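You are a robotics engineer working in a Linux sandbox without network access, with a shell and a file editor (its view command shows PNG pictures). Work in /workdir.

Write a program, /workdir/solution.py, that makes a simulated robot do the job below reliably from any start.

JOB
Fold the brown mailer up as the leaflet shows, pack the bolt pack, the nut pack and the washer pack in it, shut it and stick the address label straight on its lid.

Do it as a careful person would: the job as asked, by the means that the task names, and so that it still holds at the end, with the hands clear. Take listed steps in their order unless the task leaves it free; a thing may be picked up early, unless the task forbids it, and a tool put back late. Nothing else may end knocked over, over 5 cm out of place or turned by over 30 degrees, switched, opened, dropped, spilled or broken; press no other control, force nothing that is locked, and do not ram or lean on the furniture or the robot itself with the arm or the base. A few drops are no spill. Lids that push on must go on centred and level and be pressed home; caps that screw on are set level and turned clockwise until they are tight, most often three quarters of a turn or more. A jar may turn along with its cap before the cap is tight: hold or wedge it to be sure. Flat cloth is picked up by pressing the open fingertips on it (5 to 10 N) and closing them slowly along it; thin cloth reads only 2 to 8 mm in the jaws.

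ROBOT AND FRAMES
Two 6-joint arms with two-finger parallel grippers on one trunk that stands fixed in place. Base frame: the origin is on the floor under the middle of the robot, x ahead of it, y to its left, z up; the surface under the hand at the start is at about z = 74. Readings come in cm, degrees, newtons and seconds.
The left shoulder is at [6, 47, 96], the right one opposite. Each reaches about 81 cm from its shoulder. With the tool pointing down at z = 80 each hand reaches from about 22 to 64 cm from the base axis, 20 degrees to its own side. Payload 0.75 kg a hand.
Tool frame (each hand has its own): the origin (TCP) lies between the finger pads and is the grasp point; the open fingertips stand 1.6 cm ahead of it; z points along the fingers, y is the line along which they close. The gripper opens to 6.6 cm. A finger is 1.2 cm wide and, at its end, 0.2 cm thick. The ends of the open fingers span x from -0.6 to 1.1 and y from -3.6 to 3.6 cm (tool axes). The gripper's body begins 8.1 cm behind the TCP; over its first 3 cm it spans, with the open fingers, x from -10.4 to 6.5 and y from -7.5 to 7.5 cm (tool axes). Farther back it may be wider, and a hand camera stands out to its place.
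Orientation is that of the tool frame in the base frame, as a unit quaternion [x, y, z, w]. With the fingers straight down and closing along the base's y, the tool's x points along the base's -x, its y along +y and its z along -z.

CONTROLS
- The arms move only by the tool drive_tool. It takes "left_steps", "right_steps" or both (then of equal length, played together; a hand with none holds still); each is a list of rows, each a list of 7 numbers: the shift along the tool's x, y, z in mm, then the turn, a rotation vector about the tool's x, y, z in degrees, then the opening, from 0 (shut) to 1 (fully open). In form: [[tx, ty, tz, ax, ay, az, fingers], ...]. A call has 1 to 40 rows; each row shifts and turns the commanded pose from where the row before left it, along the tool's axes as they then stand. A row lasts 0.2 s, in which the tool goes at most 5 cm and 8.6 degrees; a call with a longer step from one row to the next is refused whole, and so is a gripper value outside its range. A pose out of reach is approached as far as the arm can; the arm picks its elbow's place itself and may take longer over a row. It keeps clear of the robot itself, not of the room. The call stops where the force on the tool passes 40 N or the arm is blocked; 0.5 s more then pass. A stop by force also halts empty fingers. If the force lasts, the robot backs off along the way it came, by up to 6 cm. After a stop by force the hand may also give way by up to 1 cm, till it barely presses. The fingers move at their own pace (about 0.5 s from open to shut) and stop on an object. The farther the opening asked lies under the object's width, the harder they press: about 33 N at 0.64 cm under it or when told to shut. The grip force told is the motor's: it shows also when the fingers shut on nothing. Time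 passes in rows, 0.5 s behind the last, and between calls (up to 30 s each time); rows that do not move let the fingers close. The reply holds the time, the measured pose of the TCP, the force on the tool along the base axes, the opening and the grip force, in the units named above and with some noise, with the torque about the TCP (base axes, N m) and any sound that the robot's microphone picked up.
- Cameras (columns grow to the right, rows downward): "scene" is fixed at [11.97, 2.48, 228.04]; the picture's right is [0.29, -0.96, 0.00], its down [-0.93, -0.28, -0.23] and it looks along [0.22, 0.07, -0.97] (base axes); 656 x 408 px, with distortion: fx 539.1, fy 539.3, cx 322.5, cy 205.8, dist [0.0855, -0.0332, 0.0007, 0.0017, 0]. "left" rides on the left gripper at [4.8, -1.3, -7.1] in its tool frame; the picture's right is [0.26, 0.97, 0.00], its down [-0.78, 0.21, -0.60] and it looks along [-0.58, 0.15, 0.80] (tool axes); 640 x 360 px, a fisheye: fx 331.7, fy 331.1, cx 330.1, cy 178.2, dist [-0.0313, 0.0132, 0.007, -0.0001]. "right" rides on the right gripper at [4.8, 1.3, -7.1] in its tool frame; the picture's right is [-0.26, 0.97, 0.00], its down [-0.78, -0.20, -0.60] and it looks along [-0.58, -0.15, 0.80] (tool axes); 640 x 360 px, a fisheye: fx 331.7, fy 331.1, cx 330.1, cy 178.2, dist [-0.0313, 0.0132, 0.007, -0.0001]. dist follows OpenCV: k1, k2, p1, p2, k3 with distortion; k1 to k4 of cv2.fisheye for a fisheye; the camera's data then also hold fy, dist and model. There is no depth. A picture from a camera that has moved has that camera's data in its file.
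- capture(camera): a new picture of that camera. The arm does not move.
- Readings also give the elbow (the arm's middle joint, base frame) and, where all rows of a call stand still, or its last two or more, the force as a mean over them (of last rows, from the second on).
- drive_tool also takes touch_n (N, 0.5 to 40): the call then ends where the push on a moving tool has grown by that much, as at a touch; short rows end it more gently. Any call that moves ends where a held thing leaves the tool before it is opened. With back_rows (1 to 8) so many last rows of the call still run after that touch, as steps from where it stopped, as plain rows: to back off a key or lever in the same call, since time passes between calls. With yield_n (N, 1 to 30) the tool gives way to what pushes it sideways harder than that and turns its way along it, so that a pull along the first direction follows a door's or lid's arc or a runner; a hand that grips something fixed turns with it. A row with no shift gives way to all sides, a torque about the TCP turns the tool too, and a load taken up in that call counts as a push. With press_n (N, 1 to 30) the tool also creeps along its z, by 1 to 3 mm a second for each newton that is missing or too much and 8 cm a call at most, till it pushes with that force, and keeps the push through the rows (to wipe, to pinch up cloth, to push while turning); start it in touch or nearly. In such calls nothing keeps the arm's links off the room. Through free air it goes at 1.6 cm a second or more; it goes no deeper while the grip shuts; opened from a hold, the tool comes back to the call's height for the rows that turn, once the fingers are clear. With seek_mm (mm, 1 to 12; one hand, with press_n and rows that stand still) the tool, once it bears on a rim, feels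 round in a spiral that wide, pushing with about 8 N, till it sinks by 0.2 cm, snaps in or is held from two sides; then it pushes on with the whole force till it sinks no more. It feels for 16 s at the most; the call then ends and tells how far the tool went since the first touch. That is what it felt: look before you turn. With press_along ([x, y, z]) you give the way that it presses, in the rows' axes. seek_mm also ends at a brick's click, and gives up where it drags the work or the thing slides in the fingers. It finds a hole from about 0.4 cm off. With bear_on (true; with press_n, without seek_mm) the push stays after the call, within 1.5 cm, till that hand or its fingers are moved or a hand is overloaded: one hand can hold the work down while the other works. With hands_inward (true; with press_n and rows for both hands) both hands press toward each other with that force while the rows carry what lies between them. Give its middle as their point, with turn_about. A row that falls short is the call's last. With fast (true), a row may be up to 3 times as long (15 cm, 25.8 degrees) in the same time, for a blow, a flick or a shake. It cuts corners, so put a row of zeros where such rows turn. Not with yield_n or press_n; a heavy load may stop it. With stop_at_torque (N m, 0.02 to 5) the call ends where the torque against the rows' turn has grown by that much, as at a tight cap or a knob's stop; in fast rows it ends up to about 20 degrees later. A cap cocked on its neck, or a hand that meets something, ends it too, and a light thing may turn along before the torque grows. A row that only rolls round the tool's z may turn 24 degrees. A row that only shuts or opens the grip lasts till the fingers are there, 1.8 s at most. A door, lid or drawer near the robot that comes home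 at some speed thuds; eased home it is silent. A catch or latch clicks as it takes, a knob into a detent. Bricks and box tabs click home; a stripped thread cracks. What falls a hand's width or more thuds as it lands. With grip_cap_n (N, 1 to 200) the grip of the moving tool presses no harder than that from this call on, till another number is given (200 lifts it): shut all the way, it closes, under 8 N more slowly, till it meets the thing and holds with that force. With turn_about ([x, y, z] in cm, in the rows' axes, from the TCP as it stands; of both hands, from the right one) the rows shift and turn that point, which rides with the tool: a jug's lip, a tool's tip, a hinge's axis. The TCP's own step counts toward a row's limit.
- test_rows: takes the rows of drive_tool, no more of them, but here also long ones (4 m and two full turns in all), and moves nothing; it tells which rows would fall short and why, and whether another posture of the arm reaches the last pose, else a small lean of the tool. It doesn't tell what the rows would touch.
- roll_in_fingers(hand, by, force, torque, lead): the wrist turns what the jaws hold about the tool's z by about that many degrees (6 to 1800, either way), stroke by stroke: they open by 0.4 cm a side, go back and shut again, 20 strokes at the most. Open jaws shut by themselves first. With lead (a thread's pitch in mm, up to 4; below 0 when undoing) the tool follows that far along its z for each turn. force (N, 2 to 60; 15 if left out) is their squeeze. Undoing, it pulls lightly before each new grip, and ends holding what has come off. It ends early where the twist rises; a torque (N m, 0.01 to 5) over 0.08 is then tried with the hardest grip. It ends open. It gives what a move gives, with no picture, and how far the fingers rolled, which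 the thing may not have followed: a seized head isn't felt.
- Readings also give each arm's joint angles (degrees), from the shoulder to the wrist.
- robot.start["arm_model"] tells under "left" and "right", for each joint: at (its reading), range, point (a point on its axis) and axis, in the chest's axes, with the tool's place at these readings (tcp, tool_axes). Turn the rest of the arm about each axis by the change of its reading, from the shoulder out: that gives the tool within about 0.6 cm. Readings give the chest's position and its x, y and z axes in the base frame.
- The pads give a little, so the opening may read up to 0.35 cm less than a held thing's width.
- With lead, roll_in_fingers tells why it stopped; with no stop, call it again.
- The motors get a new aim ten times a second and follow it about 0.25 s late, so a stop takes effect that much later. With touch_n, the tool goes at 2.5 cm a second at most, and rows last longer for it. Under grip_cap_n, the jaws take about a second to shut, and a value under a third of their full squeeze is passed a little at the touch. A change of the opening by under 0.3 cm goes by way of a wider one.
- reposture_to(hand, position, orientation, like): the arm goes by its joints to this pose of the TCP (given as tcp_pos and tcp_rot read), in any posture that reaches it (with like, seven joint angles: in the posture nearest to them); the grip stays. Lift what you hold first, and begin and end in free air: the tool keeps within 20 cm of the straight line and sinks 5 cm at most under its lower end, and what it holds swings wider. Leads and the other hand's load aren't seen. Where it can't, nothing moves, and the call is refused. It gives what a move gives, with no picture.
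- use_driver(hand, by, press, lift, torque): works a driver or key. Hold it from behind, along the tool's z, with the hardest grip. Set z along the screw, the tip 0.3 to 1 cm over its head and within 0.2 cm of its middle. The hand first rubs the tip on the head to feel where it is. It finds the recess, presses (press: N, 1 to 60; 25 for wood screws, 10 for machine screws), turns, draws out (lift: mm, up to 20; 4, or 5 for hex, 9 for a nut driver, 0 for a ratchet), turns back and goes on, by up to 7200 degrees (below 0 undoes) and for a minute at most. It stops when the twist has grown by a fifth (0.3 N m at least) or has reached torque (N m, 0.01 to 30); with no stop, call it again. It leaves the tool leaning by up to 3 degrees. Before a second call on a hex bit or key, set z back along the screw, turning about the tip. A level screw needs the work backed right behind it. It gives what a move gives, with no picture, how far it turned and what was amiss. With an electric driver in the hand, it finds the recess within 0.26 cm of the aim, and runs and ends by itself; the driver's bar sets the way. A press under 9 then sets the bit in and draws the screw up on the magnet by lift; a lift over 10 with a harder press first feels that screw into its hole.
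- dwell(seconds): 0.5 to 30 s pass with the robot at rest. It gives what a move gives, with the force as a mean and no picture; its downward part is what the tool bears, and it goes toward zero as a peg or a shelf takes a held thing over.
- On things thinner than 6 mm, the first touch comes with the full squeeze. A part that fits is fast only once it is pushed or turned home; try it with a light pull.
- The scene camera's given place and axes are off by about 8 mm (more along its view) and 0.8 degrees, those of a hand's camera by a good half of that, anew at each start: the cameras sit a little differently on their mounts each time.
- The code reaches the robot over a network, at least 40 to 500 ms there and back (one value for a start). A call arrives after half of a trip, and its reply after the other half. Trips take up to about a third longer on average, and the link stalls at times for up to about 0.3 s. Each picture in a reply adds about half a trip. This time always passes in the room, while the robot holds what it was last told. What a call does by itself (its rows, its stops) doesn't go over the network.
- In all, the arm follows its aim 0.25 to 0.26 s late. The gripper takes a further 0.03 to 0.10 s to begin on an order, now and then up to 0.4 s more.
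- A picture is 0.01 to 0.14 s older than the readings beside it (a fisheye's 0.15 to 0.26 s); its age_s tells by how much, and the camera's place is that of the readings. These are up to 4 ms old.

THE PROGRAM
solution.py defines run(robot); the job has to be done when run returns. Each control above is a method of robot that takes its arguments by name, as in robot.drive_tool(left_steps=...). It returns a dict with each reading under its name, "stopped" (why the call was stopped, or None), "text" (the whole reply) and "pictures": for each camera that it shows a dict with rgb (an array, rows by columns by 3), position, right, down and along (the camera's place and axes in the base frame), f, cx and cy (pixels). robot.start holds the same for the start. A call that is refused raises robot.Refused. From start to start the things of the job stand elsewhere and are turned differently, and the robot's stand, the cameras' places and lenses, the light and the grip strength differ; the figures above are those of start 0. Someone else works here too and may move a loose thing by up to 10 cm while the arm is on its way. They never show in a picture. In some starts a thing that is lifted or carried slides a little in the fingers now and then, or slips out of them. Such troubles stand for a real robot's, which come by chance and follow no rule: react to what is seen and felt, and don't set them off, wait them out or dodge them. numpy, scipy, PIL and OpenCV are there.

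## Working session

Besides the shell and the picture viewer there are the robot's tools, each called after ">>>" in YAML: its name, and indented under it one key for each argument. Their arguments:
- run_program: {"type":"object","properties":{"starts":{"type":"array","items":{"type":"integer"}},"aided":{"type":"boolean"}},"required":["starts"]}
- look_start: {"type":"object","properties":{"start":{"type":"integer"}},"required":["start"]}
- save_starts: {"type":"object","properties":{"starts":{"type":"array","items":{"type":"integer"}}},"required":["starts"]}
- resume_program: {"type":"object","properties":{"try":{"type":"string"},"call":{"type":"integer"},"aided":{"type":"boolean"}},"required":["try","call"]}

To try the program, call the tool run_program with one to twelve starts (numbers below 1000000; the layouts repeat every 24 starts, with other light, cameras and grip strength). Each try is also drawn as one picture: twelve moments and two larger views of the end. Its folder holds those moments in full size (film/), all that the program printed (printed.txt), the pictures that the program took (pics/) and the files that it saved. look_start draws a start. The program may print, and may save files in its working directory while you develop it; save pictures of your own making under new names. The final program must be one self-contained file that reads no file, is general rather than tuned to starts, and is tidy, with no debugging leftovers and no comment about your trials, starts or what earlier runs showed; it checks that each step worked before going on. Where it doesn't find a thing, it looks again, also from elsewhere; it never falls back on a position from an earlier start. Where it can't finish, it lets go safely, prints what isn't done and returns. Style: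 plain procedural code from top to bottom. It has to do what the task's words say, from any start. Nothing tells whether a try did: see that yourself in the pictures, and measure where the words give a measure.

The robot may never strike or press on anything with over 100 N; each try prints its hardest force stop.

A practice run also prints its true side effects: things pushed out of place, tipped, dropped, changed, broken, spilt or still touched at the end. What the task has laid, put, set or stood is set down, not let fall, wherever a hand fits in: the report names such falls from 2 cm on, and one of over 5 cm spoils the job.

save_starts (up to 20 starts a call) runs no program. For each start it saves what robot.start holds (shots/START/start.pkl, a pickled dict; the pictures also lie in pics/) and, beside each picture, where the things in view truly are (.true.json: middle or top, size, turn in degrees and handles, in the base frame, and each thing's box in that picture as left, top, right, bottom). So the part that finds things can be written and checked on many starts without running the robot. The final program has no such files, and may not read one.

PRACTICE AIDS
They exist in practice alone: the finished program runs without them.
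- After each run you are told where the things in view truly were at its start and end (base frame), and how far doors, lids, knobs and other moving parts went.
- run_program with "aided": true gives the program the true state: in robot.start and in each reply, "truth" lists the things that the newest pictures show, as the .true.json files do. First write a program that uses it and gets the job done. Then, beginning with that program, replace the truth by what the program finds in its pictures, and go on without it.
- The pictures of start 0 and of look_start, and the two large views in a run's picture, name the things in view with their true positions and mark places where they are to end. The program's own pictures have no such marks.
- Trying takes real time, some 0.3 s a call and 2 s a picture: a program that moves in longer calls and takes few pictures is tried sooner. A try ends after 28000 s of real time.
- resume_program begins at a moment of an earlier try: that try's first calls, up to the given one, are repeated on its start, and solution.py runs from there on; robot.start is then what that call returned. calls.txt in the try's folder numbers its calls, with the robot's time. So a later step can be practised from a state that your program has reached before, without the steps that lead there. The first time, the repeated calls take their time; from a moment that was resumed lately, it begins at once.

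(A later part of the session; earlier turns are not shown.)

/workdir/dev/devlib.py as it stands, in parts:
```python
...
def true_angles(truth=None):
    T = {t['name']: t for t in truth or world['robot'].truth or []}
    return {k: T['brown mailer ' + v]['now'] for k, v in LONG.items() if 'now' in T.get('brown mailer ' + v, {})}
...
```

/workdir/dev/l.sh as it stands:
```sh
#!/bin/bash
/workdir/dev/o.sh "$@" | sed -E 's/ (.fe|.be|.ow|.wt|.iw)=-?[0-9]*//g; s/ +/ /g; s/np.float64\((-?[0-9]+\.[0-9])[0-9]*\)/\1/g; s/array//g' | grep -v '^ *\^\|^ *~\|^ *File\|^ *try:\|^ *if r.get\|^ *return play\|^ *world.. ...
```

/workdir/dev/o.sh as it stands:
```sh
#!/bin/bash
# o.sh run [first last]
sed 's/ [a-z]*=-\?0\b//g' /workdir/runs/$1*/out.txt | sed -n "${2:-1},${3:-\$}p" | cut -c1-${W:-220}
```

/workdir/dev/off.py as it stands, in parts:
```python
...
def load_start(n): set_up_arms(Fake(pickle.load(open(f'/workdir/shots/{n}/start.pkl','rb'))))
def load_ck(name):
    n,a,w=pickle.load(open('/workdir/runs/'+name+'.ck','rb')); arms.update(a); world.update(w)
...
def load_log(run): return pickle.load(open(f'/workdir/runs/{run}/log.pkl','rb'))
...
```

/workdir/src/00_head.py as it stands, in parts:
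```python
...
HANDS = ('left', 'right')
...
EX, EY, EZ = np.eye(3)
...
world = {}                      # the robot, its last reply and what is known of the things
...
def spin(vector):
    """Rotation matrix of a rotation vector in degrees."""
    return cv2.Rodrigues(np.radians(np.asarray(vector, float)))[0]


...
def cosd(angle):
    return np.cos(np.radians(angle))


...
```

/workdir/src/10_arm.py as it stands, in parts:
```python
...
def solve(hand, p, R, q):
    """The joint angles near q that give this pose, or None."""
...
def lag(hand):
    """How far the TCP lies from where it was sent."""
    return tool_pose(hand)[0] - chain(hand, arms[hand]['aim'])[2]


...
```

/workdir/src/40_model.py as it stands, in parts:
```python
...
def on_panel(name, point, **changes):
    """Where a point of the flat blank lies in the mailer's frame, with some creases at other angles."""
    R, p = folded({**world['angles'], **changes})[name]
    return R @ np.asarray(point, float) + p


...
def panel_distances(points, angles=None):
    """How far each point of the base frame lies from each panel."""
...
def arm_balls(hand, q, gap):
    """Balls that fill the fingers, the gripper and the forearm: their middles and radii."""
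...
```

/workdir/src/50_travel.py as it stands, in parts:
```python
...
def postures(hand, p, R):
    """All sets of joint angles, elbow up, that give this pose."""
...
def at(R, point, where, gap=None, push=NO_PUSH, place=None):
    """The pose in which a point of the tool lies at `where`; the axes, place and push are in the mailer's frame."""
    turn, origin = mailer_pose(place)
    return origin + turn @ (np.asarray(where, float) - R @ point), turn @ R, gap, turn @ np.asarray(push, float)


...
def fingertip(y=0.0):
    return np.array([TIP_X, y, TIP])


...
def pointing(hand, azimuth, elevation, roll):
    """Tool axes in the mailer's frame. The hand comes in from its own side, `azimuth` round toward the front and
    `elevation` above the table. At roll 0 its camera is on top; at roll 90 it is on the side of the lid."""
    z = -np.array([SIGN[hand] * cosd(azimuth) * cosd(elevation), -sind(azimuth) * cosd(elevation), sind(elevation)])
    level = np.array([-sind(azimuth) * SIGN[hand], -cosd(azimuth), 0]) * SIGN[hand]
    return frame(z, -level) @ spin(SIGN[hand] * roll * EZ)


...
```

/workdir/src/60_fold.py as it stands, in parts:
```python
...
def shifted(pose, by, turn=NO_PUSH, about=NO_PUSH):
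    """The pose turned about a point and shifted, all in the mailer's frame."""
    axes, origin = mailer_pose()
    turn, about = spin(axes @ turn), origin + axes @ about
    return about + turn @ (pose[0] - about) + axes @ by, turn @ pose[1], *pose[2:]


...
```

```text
truly, at the start (base frame, cm): brown mailer middle [30.1, 2.2, 74.1], turned -82.0 degrees; bolt pack middle [46.0, 26.0, 75.0], turned 56.0 degrees; brown mailer inside top [30.5, 2.3, 74.3], turned -82.0 degrees; nut pack middle [60.7, 34.5, 74.9], turned 49.0 degrees; washer pack middle [49.6, 16.9, 74.9], turned -40.0 degrees; address label middle [43.7, -35.5, 81.5], turned -99.0 degrees; brown mailer right outer wall middle [31.7, -8.8, 74.1], turned to -0.0 degrees (shut 90.0, open 0.0); brown mailer right front ear middle [24.1, -9.2, 74.1], turned to -0.0 degrees (shut 90.0, open 0.0); brown mailer right wall top middle [32.1, -11.6, 74.1], turned to -0.0 degrees (shut 90.0, open 0.0); brown mailer left inner wall middle [27.7, 18.7, 74.1], turned to 0.0 degrees (shut 90.0, open 0.0); brown mailer left back ear middle [36.0, 13.7, 74.1], turned to 0.0 degrees (shut 90.0, open 0.0); brown mailer left wall top middle [28.1, 16.0, 74.1], turned to -0.0 degrees (shut 90.0, open 0.0); brown mailer right inner wall middle [32.5, -14.3, 74.1], turned to 0.0 degrees (shut 90.0, open 0.0); brown mailer front wall middle [22.5, 1.1, 74.1], turned to 0.0 degrees (shut 90.0, open 0.0); brown mailer right back ear middle [39.0, -7.0, 74.1], turned to 0.0 degrees (shut 90.0, open 0.0); brown mailer left outer wall middle [28.5, 13.2, 74.1], turned to -0.0 degrees (shut 90.0, open 0.0)
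truly, at the end (base frame, cm): brown mailer middle [43.8, 1.7, 74.1], turned -88.0 degrees; brown mailer inside top [44.2, 1.7, 74.3], turned -88.0 degrees; address label middle [44.1, 1.6, 79.1], turned -88.0 degrees; label feeder middle [48.2, -36.2, 77.7], turned -99.0 degrees; brown mailer left wall top middle [43.6, 10.0, 79.2], turned to 82.5 degrees (shut 90.0, open 0.0); brown mailer left front ear middle [40.4, 9.9, 76.7], turned to 89.4 degrees (shut 90.0, open 0.0); brown mailer left outer wall middle [43.6, 10.3, 76.7], turned to 89.4 degrees (shut 90.0, open 0.0); brown mailer left inner wall middle [43.6, 9.6, 76.8], turned to 96.6 degrees (shut 90.0, open 0.0); brown mailer left lid wing middle [43.9, 9.0, 77.1], turned to 94.2 degrees (shut 90.0, open 0.0); brown mailer right wall top middle [44.1, -6.6, 79.1], turned to 94.3 degrees (shut 90.0, open 0.0); brown mailer right front ear middle [41.0, -6.6, 76.7], turned to 89.4 degrees (shut 90.0, open 0.0); brown mailer right outer wall middle [44.1, -6.9, 76.7], turned to 89.4 degrees (shut 90.0, open 0.0); brown mailer right inner wall middle [44.1, -6.2, 76.7], turned to 84.8 degrees (shut 90.0, open 0.0); brown mailer right lid wing middle [44.4, -5.5, 77.1], turned to 98.0 degrees (shut 90.0, open 0.0); brown mailer lid middle [44.1, 1.7, 78.9], turned to 94.2 degrees (shut 90.0, open 0.0); red refill tube middle [41.2, 61.6, 77.0], turned -73.0 degrees
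truly, parts that move: brown mailer right outer wall turns from 90 (shut) to 0 (open) degrees: -0 at the start, -0.2 to 90.5 on the way, 89.4 at the end; brown mailer right front ear turns from 90 (shut) to 0 (open) degrees: -0 at the start, -26.4 to 161.3 on the way, 89.4 at the end; brown mailer right wall top turns from 90 (shut) to 0 (open) degrees: -0 at the start, -0.2 to 98.3 on the way, 94.3 at the end; brown mailer left inner wall turns from 90 (shut) to 0 (open) degrees: 0 at the start, 0 to 109.3 on the way, 96.6 at the end; brown mailer left back ear turns from 90 (shut) to 0 (open) degrees: 0 at the start, -0.6 to 147.4 on the way, 89.4 at the end; brown mailer left wall top turns from 90 (shut) to 0 (open) degrees: -0 at the start, -0.2 to 98.5 on the way, 82.5 at the end; brown mailer right inner wall turns from 90 (shut) to 0 (open) degrees: 0 at the start, 0 to 109.2 on the way, 84.8 at the end; brown mailer front wall turns from 90 (shut) to 0 (open) degrees: 0 at the start, 0 to 147.9 on the way, 84.9 at the end

start 13: the program ran to its end; ended at 574 s after 366 calls; force stops 1, the hardest at 40 N; side effects: sp box front is still touched; sp box right roll is still touched; picture: runs/069_start13/film.png
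truly, at the start (base frame, cm): brown mailer middle [37.6, -4.2, 74.1], turned -65.0 degrees; bolt pack middle [46.7, 17.8, 75.0], turned 123.0 degrees; brown mailer inside top [38.0, -4.0, 74.3], turned -65.0 degrees; nut pack middle [34.1, 33.1, 74.9], turned -129.0 degrees; washer pack middle [43.4, 35.8, 74.9], turned -35.0 degrees; address label middle [44.9, -34.0, 81.5], turned -123.0 degrees; brown mailer left inner wall middle [30.7, 10.9, 74.1], turned to 0.0 degrees (shut 90.0, open 0.0); brown mailer left wall top middle [31.8, 8.4, 74.1], turned to -0.0 degrees (shut 90.0, open 0.0); brown mailer left back ear middle [40.1, 8.4, 74.1], turned to 0.0 degrees (shut 90.0, open 0.0); brown mailer front wall middle [30.7, -7.4, 74.1], turned to 0.0 degrees (shut 90.0, open 0.0); brown mailer left lid wing middle [47.6, 10.5, 74.1], turned to 0.0 degrees (shut 90.0, open 0.0); brown mailer left outer wall middle [33.0, 5.9, 74.1], turned to -0.0 degrees (shut 90.0, open 0.0); brown mailer left front ear middle [26.4, 2.1, 74.1], turned to -0.0 degrees (shut 90.0, open 0.0); brown mailer right front ear middle [35.2, -16.9, 74.1], turned to -0.0 degrees (shut 90.0, open 0.0); brown mailer right outer wall middle [42.3, -14.3, 74.1], turned to -0.0 degrees (shut 90.0, open 0.0); brown mailer back wall middle [44.6, -1.0, 74.1], turned to -0.0 degrees (shut 90.0, open 0.0)
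truly, at the end (base frame, cm): brown mailer middle [51.6, -6.2, 74.3], turned -101.0 degrees; bolt pack middle [37.1, 42.9, 75.0], turned 25.0 degrees; brown mailer inside top [51.9, -6.3, 74.5], turned -101.0 degrees; nut pack middle [55.9, 41.7, 74.9], turned -154.0 degrees; washer pack middle [45.9, 41.7, 74.9], turned -154.0 degrees; address label middle [44.9, -34.0, 81.5], turned -123.0 degrees; brown mailer front wall middle [46.5, -5.3, 76.7], turned to 91.4 degrees (shut 90.0, open 0.0); brown mailer right inner wall middle [50.1, -13.9, 76.8], turned to 85.4 degrees (shut 90.0, open 0.0); brown mailer right wall top middle [49.9, -14.3, 79.2], turned to 93.8 degrees (shut 90.0, open 0.0); brown mailer right outer wall middle [49.9, -14.7, 76.8], turned to 89.4 degrees (shut 90.0, open 0.0); brown mailer right back ear middle [53.0, -14.9, 76.8], turned to 89.4 degrees (shut 90.0, open 0.0); brown mailer back wall middle [56.7, -7.2, 76.9], turned to 86.6 degrees (shut 90.0, open 0.0); brown mailer left front ear middle [50.2, 2.4, 76.6], turned to 90.3 degrees (shut 90.0, open 0.0); brown mailer lid middle [57.0, -7.3, 84.4], turned to 0.4 degrees (shut 90.0, open 0.0); brown mailer left lid wing middle [58.7, 1.8, 84.5], turned to -0.4 degrees (shut 90.0, open 0.0); brown mailer left inner wall middle [54.1, 8.1, 79.9], turned to 1.3 degrees (shut 90.0, open 0.0)
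truly, parts that move: brown mailer left inner wall turns from 90 (shut) to 0 (open) degrees: 0 at the start, 0 to 1.4 on the way, 1.3 at the end; brown mailer left wall top turns from 90 (shut) to 0 (open) degrees: -0 at the start, -0.2 to 3.1 on the way, 1.1 at the end; brown mailer left back ear turns from 90 (shut) to 0 (open) degrees: 0 at the start, -3.2 to 149.7 on the way, 86.1 at the end; brown mailer front wall turns from 90 (shut) to 0 (open) degrees: 0 at the start, 0 to 148.3 on the way, 91.4 at the end; brown mailer left lid wing turns from 90 (shut) to 0 (open) degrees: 0 at the start, -0.5 to 1.3 on the way, -0.4 at the end; brown mailer left outer wall turns from 90 (shut) to 0 (open) degrees: -0 at the start, -0.6 to 85.8 on the way, 41.8 at the end; brown mailer left front ear turns from 90 (shut) to 0 (open) degrees: -0 at the start, -27.7 to 155.9 on the way, 90.3 at the end; brown mailer right front ear turns from 90 (shut) to 0 (open) degrees: -0 at the start, -27.7 to 162.5 on the way, 89.4 at the end
roll the left wall in: stopped in row 1 (left hand): the force on the tool passed its limit at 40 N (the readings are from after the stop); the commanded pose is now the measured one
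roll the left wall in: the left hand finds no way to [45.9 10.2 81.8]

start 16: the program ran to its end; ended at 972 s after 582 calls; force stops 1, the hardest at 40 N; side effects: none; picture: runs/069_start16/film.png
truly, at the start (base frame, cm): brown mailer middle [37.9, -5.6, 74.1], turned -114.0 degrees; bolt pack middle [33.3, 39.1, 75.0], turned -14.0 degrees; brown mailer inside top [38.2, -5.8, 74.3], turned -114.0 degrees; nut pack middle [24.6, 8.7, 74.9], turned 101.0 degrees; washer pack middle [55.6, 19.3, 74.9], turned -156.0 degrees; address label middle [34.9, -39.3, 81.5], turned -69.0 degrees; brown mailer left inner wall middle [44.8, 9.6, 74.1], turned to 0.0 degrees (shut 90.0, open 0.0); brown mailer left front ear middle [35.4, 7.0, 74.1], turned to -0.0 degrees (shut 90.0, open 0.0); brown mailer left wall top middle [43.6, 7.1, 74.1], turned to -0.0 degrees (shut 90.0, open 0.0); brown mailer left outer wall middle [42.5, 4.5, 74.1], turned to -0.0 degrees (shut 90.0, open 0.0); brown mailer left back ear middle [49.0, 0.8, 74.1], turned to 0.0 degrees (shut 90.0, open 0.0); brown mailer front wall middle [30.9, -2.4, 74.1], turned to 0.0 degrees (shut 90.0, open 0.0); brown mailer right front ear middle [26.7, -12.0, 74.1], turned to -0.0 degrees (shut 90.0, open 0.0); brown mailer right outer wall middle [33.3, -15.7, 74.1], turned to -0.0 degrees (shut 90.0, open 0.0); brown mailer right wall top middle [32.1, -18.3, 74.1], turned to -0.0 degrees (shut 90.0, open 0.0); brown mailer right inner wall middle [31.0, -20.8, 74.1], turned to 0.0 degrees (shut 90.0, open 0.0)
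truly, at the end (base frame, cm): brown mailer inside top [43.4, 1.2, 74.3], turned -90.0 degrees; address label middle [43.5, 1.1, 79.1], turned -91.0 degrees; label feeder middle [39.1, -37.7, 77.7], turned -69.0 degrees; brown mailer left wall top middle [43.0, 9.5, 79.2], turned to 81.8 degrees (shut 90.0, open 0.0); brown mailer right wall top middle [42.9, -7.1, 79.1], turned to 94.4 degrees (shut 90.0, open 0.0); brown mailer left front ear middle [39.9, 9.5, 76.7], turned to 89.4 degrees (shut 90.0, open 0.0); brown mailer left outer wall middle [43.0, 9.8, 76.7], turned to 89.5 degrees (shut 90.0, open 0.0); brown mailer left inner wall middle [43.0, 9.1, 76.8], turned to 97.3 degrees (shut 90.0, open 0.0); brown mailer left lid wing middle [43.1, 8.4, 77.1], turned to 99.0 degrees (shut 90.0, open 0.0); brown mailer right outer wall middle [42.9, -7.4, 76.7], turned to 89.4 degrees (shut 90.0, open 0.0); brown mailer right inner wall middle [42.9, -6.7, 76.7], turned to 84.8 degrees (shut 90.0, open 0.0); brown mailer right lid wing middle [43.0, -6.0, 77.1], turned to 97.6 degrees (shut 90.0, open 0.0); brown mailer lid middle [43.1, 1.2, 78.9], turned to 91.9 degrees (shut 90.0, open 0.0); red refill tube middle [41.2, 61.6, 77.0], turned -73.0 degrees; yellow refill tube middle [34.5, 61.7, 77.0], turned -76.0 degrees; brown mailer front wall middle [37.6, 1.2, 76.6], turned to 85.1 degrees (shut 90.0, open 0.0)
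truly, parts that move: brown mailer left inner wall turns from 90 (shut) to 0 (open) degrees: 0 at the start, -0.1 to 109.2 on the way, 97.3 at the end; brown mailer left front ear turns from 90 (shut) to 0 (open) degrees: -0 at the start, -28.8 to 158.4 on the way, 89.4 at the end; brown mailer left wall top turns from 90 (shut) to 0 (open) degrees: -0 at the start, -0.2 to 98.8 on the way, 81.8 at the end; brown mailer left outer wall turns from 90 (shut) to 0 (open) degrees: -0 at the start, -0.7 to 89.9 on the way, 89.5 at the end; brown mailer left back ear turns from 90 (shut) to 0 (open) degrees: 0 at the start, -0.3 to 150.4 on the way, 89.4 at the end; brown mailer front wall turns from 90 (shut) to 0 (open) degrees: 0 at the start, 0 to 149 on the way, 85.1 at the end; brown mailer right front ear turns from 90 (shut) to 0 (open) degrees: -0 at the start, -28.8 to 168.7 on the way, 89.4 at the end; brown mailer right outer wall turns from 90 (shut) to 0 (open) degrees: -0 at the start, -0 to 90.5 on the way, 89.4 at the end
lift the front wall: stopped in row 10 (right hand): the force on the tool passed its limit at 40 N (the readings are from after the stop); the commanded pose is now the measured one

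start 17: the program ran to its end; ended at 1053 s after 612 calls; force stops 0; side effects: none; picture: runs/069_start17/film.png
truly, at the start (base frame, cm): brown mailer middle [29.2, -4.2, 74.1], turned -71.0 degrees; bolt pack middle [37.5, 22.4, 75.0], turned -145.0 degrees; brown mailer inside top [29.6, -4.1, 74.3], turned -71.0 degrees; nut pack middle [56.3, 9.7, 74.9], turned 99.0 degrees; washer pack middle [37.3, 34.4, 74.9], turned -177.0 degrees; address label middle [29.6, -31.6, 81.5], turned -107.0 degrees; brown mailer right outer wall middle [32.9, -14.7, 74.1], turned to -0.0 degrees (shut 90.0, open 0.0); brown mailer right wall top middle [33.8, -17.4, 74.1], turned to -0.0 degrees (shut 90.0, open 0.0); brown mailer right inner wall middle [34.7, -20.0, 74.1], turned to 0.0 degrees (shut 90.0, open 0.0); brown mailer right front ear middle [25.6, -16.6, 74.1], turned to -0.0 degrees (shut 90.0, open 0.0); brown mailer right back ear middle [39.7, -11.6, 74.1], turned to 0.0 degrees (shut 90.0, open 0.0); brown mailer front wall middle [22.0, -6.7, 74.1], turned to 0.0 degrees (shut 90.0, open 0.0); brown mailer back wall middle [36.5, -1.7, 74.1], turned to -0.0 degrees (shut 90.0, open 0.0); label feeder middle [33.9, -32.9, 77.7], turned -107.0 degrees; brown mailer right lid wing middle [46.7, -7.9, 74.1], turned to 0.0 degrees (shut 90.0, open 0.0); brown mailer lid middle [43.5, 0.7, 74.1], turned to -0.0 degrees (shut 90.0, open 0.0)
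truly, at the end (base frame, cm): brown mailer inside top [43.1, 1.6, 74.3], turned -90.0 degrees; address label middle [43.3, 1.7, 79.1], turned -90.0 degrees; label feeder middle [34.0, -32.9, 77.7], turned -107.0 degrees; brown mailer left wall top middle [42.8, 9.9, 79.2], turned to 82.8 degrees (shut 90.0, open 0.0); brown mailer left front ear middle [39.6, 9.9, 76.7], turned to 89.4 degrees (shut 90.0, open 0.0); brown mailer left outer wall middle [42.8, 10.2, 76.7], turned to 89.5 degrees (shut 90.0, open 0.0); brown mailer right wall top middle [42.7, -6.7, 79.1], turned to 92.5 degrees (shut 90.0, open 0.0); brown mailer left inner wall middle [42.8, 9.5, 76.8], turned to 96.3 degrees (shut 90.0, open 0.0); brown mailer left lid wing middle [42.8, 8.8, 77.1], turned to 97.2 degrees (shut 90.0, open 0.0); brown mailer right front ear middle [39.5, -6.7, 76.7], turned to 89.4 degrees (shut 90.0, open 0.0); brown mailer right outer wall middle [42.7, -7.0, 76.7], turned to 89.4 degrees (shut 90.0, open 0.0); brown mailer right inner wall middle [42.7, -6.3, 76.7], turned to 86.6 degrees (shut 90.0, open 0.0); brown mailer right lid wing middle [42.8, -5.6, 77.1], turned to 99.2 degrees (shut 90.0, open 0.0); brown mailer lid middle [42.8, 1.6, 78.9], turned to 91.9 degrees (shut 90.0, open 0.0); red refill tube middle [41.2, 61.6, 77.0], turned -73.0 degrees; yellow refill tube middle [34.5, 61.7, 77.0], turned -76.0 degrees
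truly, parts that move: brown mailer right outer wall turns from 90 (shut) to 0 (open) degrees: -0 at the start, -0.7 to 90.5 on the way, 89.4 at the end; brown mailer right wall top turns from 90 (shut) to 0 (open) degrees: -0 at the start, -0.2 to 99 on the way, 92.5 at the end; brown mailer right inner wall turns from 90 (shut) to 0 (open) degrees: 0 at the start, 0 to 109.5 on the way, 86.6 at the end; brown mailer right front ear turns from 90 (shut) to 0 (open) degrees: -0 at the start, -29.8 to 168.9 on the way, 89.4 at the end; brown mailer right back ear turns from 90 (shut) to 0 (open) degrees: 0 at the start, 0 to 152.5 on the way, 89.4 at the end; brown mailer front wall turns from 90 (shut) to 0 (open) degrees: 0 at the start, 0 to 149.3 on the way, 85.1 at the end; brown mailer back wall turns from 90 (shut) to 0 (open) degrees: -0 at the start, -0.1 to 130.4 on the way, 90.8 at the end; brown mailer right lid wing turns from 90 (shut) to 0 (open) degrees: 0 at the start, -1.4 to 172 on the way, 99.2 at the end
lay the washer pack aside: the washer pack is not in the fingers
```

```bash
cd /workdir; echo == 1; dev/l.sh 069_start1/ 2>/dev/null | tail -8 | cut -c1-170; for s in 9 13; do echo == $s; dev/l.sh 069_start$s | grep -A9 "CHECK raise_the_left_wall" | grep -v "CHECK\|>>\|SETBACK" | cut -c1-170; done; echo == 5;  dev/l.sh 069_start5 | grep -A7 "CHECK raise_the_right_wall" | grep -v "CHECK\|>>\|SETBACK" | cut -c1-170;  for s in 4 6; do echo == $s; dev/l.sh 069_start$s | grep -A8 "CHECK turn_the_right_wing_in" | grep -v "CHECK\|SETBACK" | cut -c1-170; done; echo; grep -h " lid r\| entered\| home r" runs/069_start{1,2,5,8,11,16,17}/out.txt | sed -E 's/ (.fe|.be|.ow|.wt|.iw|fw|bw|llw|rlw)=-?[0-9]*//g; s/ +/ /g; s/ l lag[^|]*//; s/^[0-9]* t[0-9]* //; s/, 74.1//'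 | paste - - - | cut -c1-260
```

```text
== 1
== 9
404 t627 rolled l lag[-0.5 -1.5 1.9] F[-14 11 19] g2.71 | ([48.1, -3.2, 74.1], -100.0, 0) fw=92
405 t629 STOP l lag[-0.3 -1.8 3.8] F[-3 2 1] g3.04 r lag[ 3.4 -2.5 0.2] F[ 0 -2 0] g0.22 | ([49.2, -3.8, 74.3], -98.0, 2) fw=92
 seen [ 48.68 -3.61 -95.87] {'left outer': 47, 'left top': '?', 'left inner': '?'}
NOT DONE roll the left wall in
 pose 0 [(([ 26, 37, 105, 84, 53, -45]), (2.1, 'left inner')), (([ 26, 37, 105, -96, -53, 135]), (2.1, 'left inner'))]
 pose 1 [(([ 26, 43, 104, 88, 52, -51]), (2.1, 'left inner')), (([ 26, 43, 104, -92, -52, 129]), (2.1, 'left inner'))]
 pose 2 [(([ 23, 53, 80, 76, 56, -36]), (0.1, 'leaflet')), (([ 23, 53, 80, -104, -56, 144]), (0.1, 'leaflet'))]
== 13
333 t524 rolled l lag[-0.6 -1.3 1.8] F[-15 14 21] g2.70 | ([48.1, -3.6, 74.1], -102.0, 0) fw=92
334 t526 low l lag[-0.1 -1.5 3.6] F[-16 12 34] g2.92 | ([48.7, -4.2, 74.1], -103.0, 0) fw=92
335 t529 pinched l lag[-0.1 -1.8 4. ] F[ 7 -10 -5] g0.00 r lag[ 3.2 -2.1 0.2] F[-2 -2 1] g0.22 BODY right wing 0.6 | ([48.7, -3.7, 74.2], -97.0, 0) fw=92
336 t531 pressed l lag[-0.6 -1. 2.5] F[-6 9 3] g0.00 r lag[ 3.2 -2.1 0.2] F[ 0 -2 0] g0.22 BODY right wing 0.6 | ([48.6, -3.7, 74.2], -97.0, 0) fw=91
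 seen [ 48.83 -3.27 -95.65] {'left outer': '?', 'left top': '?', 'left inner': 0}
NOT DONE roll the left wall in
348 t554 rolled l lag[ 0. -0.9 1.8] F[-9 7 18] g2.59 | ([51.5, -6.8, 74.2], -107.0, 0) fw=92 bw=87
349 t556 low l lag[ 0.6 -1. 3.6] F[-9 8 27] g3.37 | ([52.1, -7.5, 74.2], -108.0, 0) fw=92 bw=87
350 t558 pinched l lag[-0.5 -2.8 3.6] F[-1 -9 12] g0.00 r lag[ 5.6 -4. 0.3] F[ 4 -2 -2] g0.41 | ([51.4, -6.7, 74.2], -107.0, 0) fw=92 bw=87
== 5
279 t437 rolled r lag[-0.2 0.9 1.9] F[-15 -16 23] g2.95 | ([47.0, 5.0, 74.1], -83.0, 0) fw=93 bw=92 l=-4 llw=-14
280 t439 low r lag[-0. 1.3 3.8] F[-14 -11 34] g3.08 | ([47.5, 5.7, 74.1], -83.0, 0) fw=93 bw=92 l=-2 llw=-13
281 t442 pinched r lag[0.2 1.4 3.7] F[-9 -5 23] g0.09 l lag[ 2.7 3. -0. ] F[4 6 4] g0.23 | ([47.7, 5.9, 74.1], -83.0, 0) fw=92 bw=92 l=-2 llw=-13
282 t443 STOP l lag[ 2.9 3.1 -0. ] F[-3 1 2] g0.21 r lag[0.1 1.3 4. ] F[4 6 1] g0.09 | ([47.8, 6.0, 74.2], -83.0, 0) fw=91 bw=91 l=-2 llw=-11
 seen [ 48.39 7.05 -84.47] {'right outer': '?', 'right top': '?', 'right inner': '?'}
== 4
527 t950 lid r lag[0.3 0.1 0.7] F[2 1 8] g3.11 l lag[ 0.2 -0.2 -0. ] F[-1 1 14] g0.22 | ([43.0, 0.3, 74.1], -89.0, 0) fw=88 l=30 tf=104 llw=97 rlw=99
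 >> 528 ['stopped in row 1 (right hand): the held thing left the tool; the commanded pose is now the measured one']
 >> 531 ['stopped in row 3 (right hand): the held thing left the tool; the commanded pose is now the measured one']
 >> 533 ['stopped (right hand): the held thing left the tool; the commanded pose is now the measured one']
 >> 535 ['stopped (right hand): the held thing left the tool; the commanded pose is now the measured one']
 >> 538 ['stopped in row 1 (right hand): the held thing left the tool; the commanded pose is now the measured one']
 >> 541 ['stopped in row 1 (right hand): the held thing left the tool; the commanded pose is now the measured one']
 >> 543 ['stopped (right hand): the held thing left the tool; the commanded pose is now the measured one']
== 6
558 t944 lid r lag[0.3 0.3 0.8] F[ 1 -1 7] g3.12 l lag[ 0.2 -0.1 0.1] F[ 0 2 14] g0.27 | ([42.4, 2.1, 74.1], -88.0, 0) fw=90 l=28 tf=100 llw=96 rlw=98
 >> 561 ['stopped in row 5 (right hand): the held thing left the tool; the commanded pose is now the measured one']
564 t954 entered r lag[-0.3 0.6 -0. ] F[2 1 6] g3.06 | ([43.3, 2.3, 74.1], -90.0, 0) fw=86 bw=92 l=75 tf=78 llw=96 rlw=98
565 t957 home r lag[0.2 0.7 0.8] F[-3 -4 19] g5.82 | ([43.3, 2.3, 74.1], -90.0, 0) fw=85 l=87 tf=14 llw=96 rlw=98
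 seen [ 43.87 2.24 -88.32] {'lid': 52}
NOT DONE shut the lid
581 t980 lid r lag[-0.7 0.2 -0.1] F[-8 -6 5] g3.09 l lag[ 0.3 -0.2 0.6] F[ 1 0 -2] g2.55 | ([44.3, 2.4, 74.2], -87.0, 0) fw=85 l=69 tf=45 llw=96 rlw=98
582 t982 entered r lag[-0.1 -0. -0. ] F[2 2 4] g3.09 | ([44.9, 2.5, 74.1], -86.0, 0) fw=85 l=82 tf=46 llw=96 rlw=98

lid r lag[0.6 0.2 0.9] F[ 1 -1 9] g3.12| ([42.9, 1.4], -88.0, 0) l=25 tf=107	entered r lag[-0. 0.2 -0.1] F[1 2 6] g3.08 | ([43.1, 1.5], -89.0, 0) l=73 tf=110	home r lag[0.4 0.1 0.3] F[ -7 -10 18] g5.73 | ([43.2, 1.7], -88.0, 0) l=91 tf=88
lid r lag[0.3 0.1 0.4] F[-2 -2 6] g3.00| ([42.7, 2.3], -88.0, 0) l=32 tf=108	entered r lag[-0.1 0.3 -0.2] F[0 3 2] g3.10 | ([42.1, 2.2], -91.0, 0) l=73 tf=121	home r lag[0.3 0.3 0.2] F[-4 -5 17] g5.84 | ([42.0, 2.3], -91.0, 0) l=91 tf=88
lid r lag[0.4 0.1 0.8] F[2 0 8] g2.95| ([42.7, 1.2], -89.0, 0) l=27 tf=106	entered r lag[-0.1 0.4 -0. ] F[2 2 5] g3.01 | ([43.3, 1.4], -91.0, 0) l=74 tf=98	home r lag[0.2 0.1 0.2] F[ -7 -10 18] g5.78 | ([43.4, 1.6], -91.0, 0) l=91 tf=88
lid r lag[0.3 0.1 0.6] F[ 0 -1 6] g3.38| ([43.4, 1.2], -89.0, 0) l=28 tf=102	entered r lag[-0.2 0.2 -0.2] F[0 0 5] g3.02 | ([43.8, 1.3], -90.0, 0) l=75 tf=97	home r lag[0.1 0.1 0.2] F[ -8 -11 19] g5.75 | ([43.9, 1.5], -90.0, 0) l=91 tf=88
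lid r lag[0.3 0.1 0.6] F[2 0 7] g3.20| ([43.3, 1.6], -88.0, 0) l=26 tf=110	entered r lag[-0.3 0.1 -0.2] F[2 2 4] g3.12 | ([43.5, 1.6], -88.0, 0) l=75 tf=105	home r lag[ 0.2 -0. 0.2] F[-8 -9 19] g5.77 | ([43.6, 1.9], -88.0, 0) l=91 tf=88
lid r lag[0.3 0.1 0.7] F[1 0 8] g3.16| ([42.6, 1.0], -89.0, 0) l=29 tf=102	entered r lag[-0.3 0.4 0.1] F[1 2 4] g3.10 | ([42.8, 1.1], -90.0, 0) l=73 tf=98	home r lag[0.4 0.1 0.3] F[ -6 -10 21] g5.77 | ([42.9, 1.3], -90.0, 0) l=91 tf=88
lid r lag[0.2 0. 0.5] F[-4 -4 5] g3.43| ([42.3, 1.7], -89.0, 0) l=29 tf=98	entered r lag[-0.3 0.1 -0.1] F[1 2 5] g3.08 | ([42.4, 1.6], -90.0, 0) l=73 tf=99	home r lag[ 0.3 -0.3 0.1] F[-4 -9 19] g5.76 | ([42.6, 1.8], -90.0, 0) l=91 tf=88
```

```bash
cd /workdir; cat > dev/q1.py <<'E'
import re,glob
for f in sorted(glob.glob('/workdir/runs/069*/out.txt')+glob.glob('/workdir/runs/068_start3/out.txt')):
    L=open(f).read().split('\n'); s=f.split('/')[-2][4:]
    for i,l in enumerate(L):
        m=re.match(r'\d+ t\d+ rolled (\w) lag(\[.*?\]) F(\[.*?\]) g(\S+).*?\| \((\[.*?\]), (\S+),',l)
        if m:
            seen=[x for x in L[:i] if 'seen' in x][-1]; done=[x for x in L[:i] if ' DONE raise' in x][-1]
            h=m[1]; ang=lambda t:re.findall(r' %s(?:ow|wt|iw|fe|be)=(-?\d+)'%h,t)
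            ear=[re.findall(r"ear': (\d+)",x) for x in L[:i] if 'seen' in x and "ear'" in x][-2:]
            print(s,h,re.sub(r'\s+',' ',' '.join([m[2],m[3],m[4],m[5][:-7],m[6],'| from',re.search(r'\| \((\[.*?\], \S+),',done)[1].replace(', 74.1',''),seen.split(':')[-1],str(sum(ear,[]))])))
E
python3 dev/q1.py; tail -5 runs/069_start1/out.txt | cut -c1-200;  tail -4 runs/069_start2/out.txt | cut -c1-200
```

```text
start3 r [-0.1 0.1 0.1] [-4 -6 6] 2.75 [43.2, 3.7 -91.0 | from [43.2, 3.6], -90.0 '?'} []
start3 l [-0.1 -0. 0. ] [-3 7 5] 2.70 [44.4, -0.5 -90.0 | from [44.4, -0.5, 74.2], -90.0 '?'} ['90']
start1 r [-0. 0.1 0.2] [-3 -4 5] 2.77 [44.4, 4.9 -90.0 | from [44.4, 4.9], -90.0 '?'} []
start1 l [-0. -0.1 0.2] [-5 8 5] 2.77 [45.2, -1.1 -90.0 | from [45.2, -1.1, 74.2], -91.0 '?'} ['96']
start11 r [ 0.1 -0.1 0. ] [-4 -7 6] 2.77 [44.0, 3.9 -90.0 | from [43.9, 3.9], -90.0 '?'} []
start11 l [-0.1 -0.1 0.1] [-4 6 6] 2.73 [45.6, -0.1 -90.0 | from [45.6, -0.2], -90.0 '?'} ['93']
start13 r [-0. 0. -0.] [-4 -8 5] 2.96 [44.7, 3.8 -90.0 | from [44.7, 3.7], -90.0 '?'} []
start13 l [-0.6 -1.3 1.8] [-15 14 21] 2.70 [48.1, -3.6 -102.0 | from [45.6, -1.0], -91.0 '?'} ['90']
start13 l [ 0. -0.9 1.8] [-9 7 18] 2.59 [51.5, -6.8 -107.0 | from [45.6, -1.0], -91.0 0} ['90']
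start16 r [-0.1 -0.1 -0.1] [-4 -8 4] 2.73 [44.0, 3.3 -91.0 | from [44.0, 3.3], -90.0 '?'} []
start16 l [-0. 0.1 0. ] [-4 6 6] 2.67 [44.7, -0.9 -91.0 | from [44.7, -0.9], -91.0 '?'} ['87', '92']
start17 r [ 0.1 -0. 0.1] [-4 -9 6] 2.68 [43.9, 4.4 -90.0 | from [43.9, 4.3], -90.0 '?'} []
start17 l [-0.1 -0.1 0. ] [-5 6 6] 2.66 [44.6, -0.8 -90.0 | from [44.7, -0.8], -91.0 '?'} ['85', '95']
start2 r [ 0. -0.1 0. ] [-4 -7 5] 2.67 [44.4, 4.4 -89.0 | from [44.4, 4.3], -89.0 '?'} []
start2 l [-0.1 -0.2 0. ] [-4 7 5] 2.67 [45.3, -0.4 -89.0 | from [45.3, -0.4], -90.0 '?'} ['91']
start4 r [0. 0. 0.] [-4 -7 4] 3.07 [44.9, 3.9 -90.0 | from [44.9, 3.9], -90.0 '?'} []
start4 l [ 0.1 0.1 -0. ] [-5 5 6] 3.00 [45.3, -0.9 -91.0 | from [45.3, -0.9], -91.0 '?'} ['94']
start5 r [-0.2 0.9 1.9] [-15 -16 23] 2.95 [47.0, 5.0 -83.0 | from [43.9, 3.6, 74.2], -91.0 '?'} []
start5 r [ 0.1 -0.1 0. ] [-4 -4 3] 3.04 [47.6, 6.4 -86.0 | from [43.9, 3.6, 74.2], -91.0 '?'} []
start5 l [-0.1 -0.1 0.1] [-3 6 5] 2.95 [45.0, -1.4 -91.0 | from [45.0, -1.4, 74.2], -91.0 '?'} ['90']
start6 r [-0.1 0.2 0.2] [-5 -7 6] 2.64 [44.3, 3.8 -91.0 | from [44.4, 3.5], -90.0 '?'} []
start6 l [-0.2 -0.5 0.2] [-3 3 6] 2.73 [45.8, -1.2 -92.0 | from [44.9, -0.6], -90.0 '?'} ['86', '90']
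start8 r [0. 0. 0.1] [-3 -5 6] 2.58 [44.7, 3.6 -90.0 | from [44.7, 3.5], -89.0 '?'} []
start8 l [-0.2 -0.1 0.1] [-5 6 5] 2.81 [45.4, -1.0 -90.0 | from [45.4, -1.0], -90.0 '?'} ['92']
start9 r [-0.2 0.8 1.9] [-14 -17 22] 3.15 [47.7, 8.4 -81.0 | from [44.8, 7.0], -90.0 '?'} ['90']
start9 r [ 0.3 -0.3 0.1] [-3 -7 5] 2.64 [47.6, 9.4 -86.0 | from [44.8, 7.0], -90.0 0} ['90']
start9 l [-0.5 -1.5 1.9] [-14 11 19] 2.71 [48.1, -3.2 -100.0 | from [45.7, -0.6, 74.2], -90.0 '?'} ['89']
Refused: it found no way there; nothing moved

END cpu 27
Refused: it found no way there; nothing moved

END cpu 26
```

```bash
cd /workdir; grep -A14 "^FAILED" runs/069_start1/out.txt | grep -o "in [a-z_]*$" | tr '\n' ' '; grep -h -B2 "STOP" runs/069_start{4,16}/out.txt | grep -v ">>" | sed -E 's/ [a-z]*=-?0\b//g; s/ +/ /g; s/STOP l lag.* r lag/STOP r lag/' | cut -c1-130 | head -8; cat > dev/m10.py <<'E'
exec(open('/workdir/dev/off.py').read())
load_start(9); load_ck('069_start9/raise_the_left_wall'); hand='left'; s=-1
def pose(X, z, elevation, gap, force=0.0):
    R = spin(np.interp(elevation, [30, 80], [0, 33]) * EX) @ pointing(hand, 0, elevation, -90)
    return at(R, fingertip(-s * gap / 2), (s * (X + (5.2 - z) * max(0.0, -cosd(elevation))), -0.5, z), gap, -force * EZ)
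for true in (40,45,50):
  for along,under,el in ((13.6,1.3,32),(14,1.8,30),(14.5,2.2,28),(14.5,2.2,25),(15,2.4,28)):
    world['angles']['left outer']=45
    X,z=np.abs(on_panel('left outer',(along*s,0,-under))[::2]); first=pose(X,z,el,0.); out=[]
    world['angles']['left outer']=true; m=[]
    for k in np.linspace(0,1,6):
        p=shifted(first,k*(-8.5*EY+.5*EZ)); q=solve(hand,*p[:2],postures(hand,*first[:2])[0]); c,r=arm_balls(hand,q,0); d=panel_distances(c)
        m.append([min((v-r).min() for n,v in d.items() if n in('left outer','left top','left inner')),(c[:,2]-r).min()-world['table']])
    print(true,(along,under,el),round(X,1),round(z,1),np.min(m,0).round(1),end=' | ')
  print()
E
python3 dev/m10.py; python3 - <<'E'
exec(open('/workdir/dev/off.py').read())
import glob
for s in (1,2,4,5,6,8,9,11,13):
    log=load_log('069_start%d'%s); v={}
    for l in log:
        A=true_angles(l['r'].get('truth') or [{'name':''}])
        for h in HANDS:
            if abs(l.get('world',{}).get('angles',{}).get(h+' outer',0)-50)<6 and h+' outer' in A: v.setdefault(h,round(A[h+' outer']))
    print(s,v,end='; ')
E
```

```text
in run in main in job in label_mailer in repeat 127 t208 pinched r lag[-0. 0.1 -0.1] F[ 0 2 17] g4.26 | ([42.0, 0.2, 74.2], -90.0, 0) fw=10
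128 t209 STOP r lag[ 0.1 0.2 -6.6] F[3 2 2] g5.75 | ([42.4, 0.3, 74.2], -90.0, 0) fw=10 low=1
--
116 t166 closed r lag[-0.3 -0.3 0. ] F[ -9 -11 24] g5.51 | ([35.7, -1.7, 74.1], -69.0, 0)
117 t168 STOP r lag[-0.3 -0.3 -0.3] F[-1 -2 -2] g4.32 | ([36.0, -1.5, 74.2], -70.0, 0) fw=18 row=1
40 (13.6, 1.3, 32) 13.2 2.7 [-0.5  1.6] | 40 (14, 1.8, 30) 13.8 2.6 [0.2 1.1] | 40 (14.5, 2.2, 28) 14.4 2.7 [0.7 0.8] | 40 (14.5, 2.2, 25) 14.4 2.7 [0.9 0.1] | 40 (15, 2.4, 28) 14.9 2.9 [0.9 1. ] | 
45 (13.6, 1.3, 32) 13.2 2.7 [0.3 1.6] | 45 (14, 1.8, 30) 13.8 2.6 [1.  1.1] | 45 (14.5, 2.2, 28) 14.4 2.7 [1.6 0.8] | 45 (14.5, 2.2, 25) 14.4 2.7 [1.7 0.1] | 45 (15, 2.4, 28) 14.9 2.9 [1.8 1. ] | 
50 (13.6, 1.3, 32) 13.2 2.7 [1.1 1.6] | 50 (14, 1.8, 30) 13.8 2.6 [1.8 1.1] | 50 (14.5, 2.2, 28) 14.4 2.7 [2.3 0.8] | 50 (14.5, 2.2, 25) 14.4 2.7 [2.4 0.1] | 50 (15, 2.4, 28) 14.9 2.9 [2.6 1. ] | 
1 {}; 2 {}; 4 {}; 5 {}; 6 {}; 8 {}; 9 {'left': 0}; 11 {}; 13 {}; 
```

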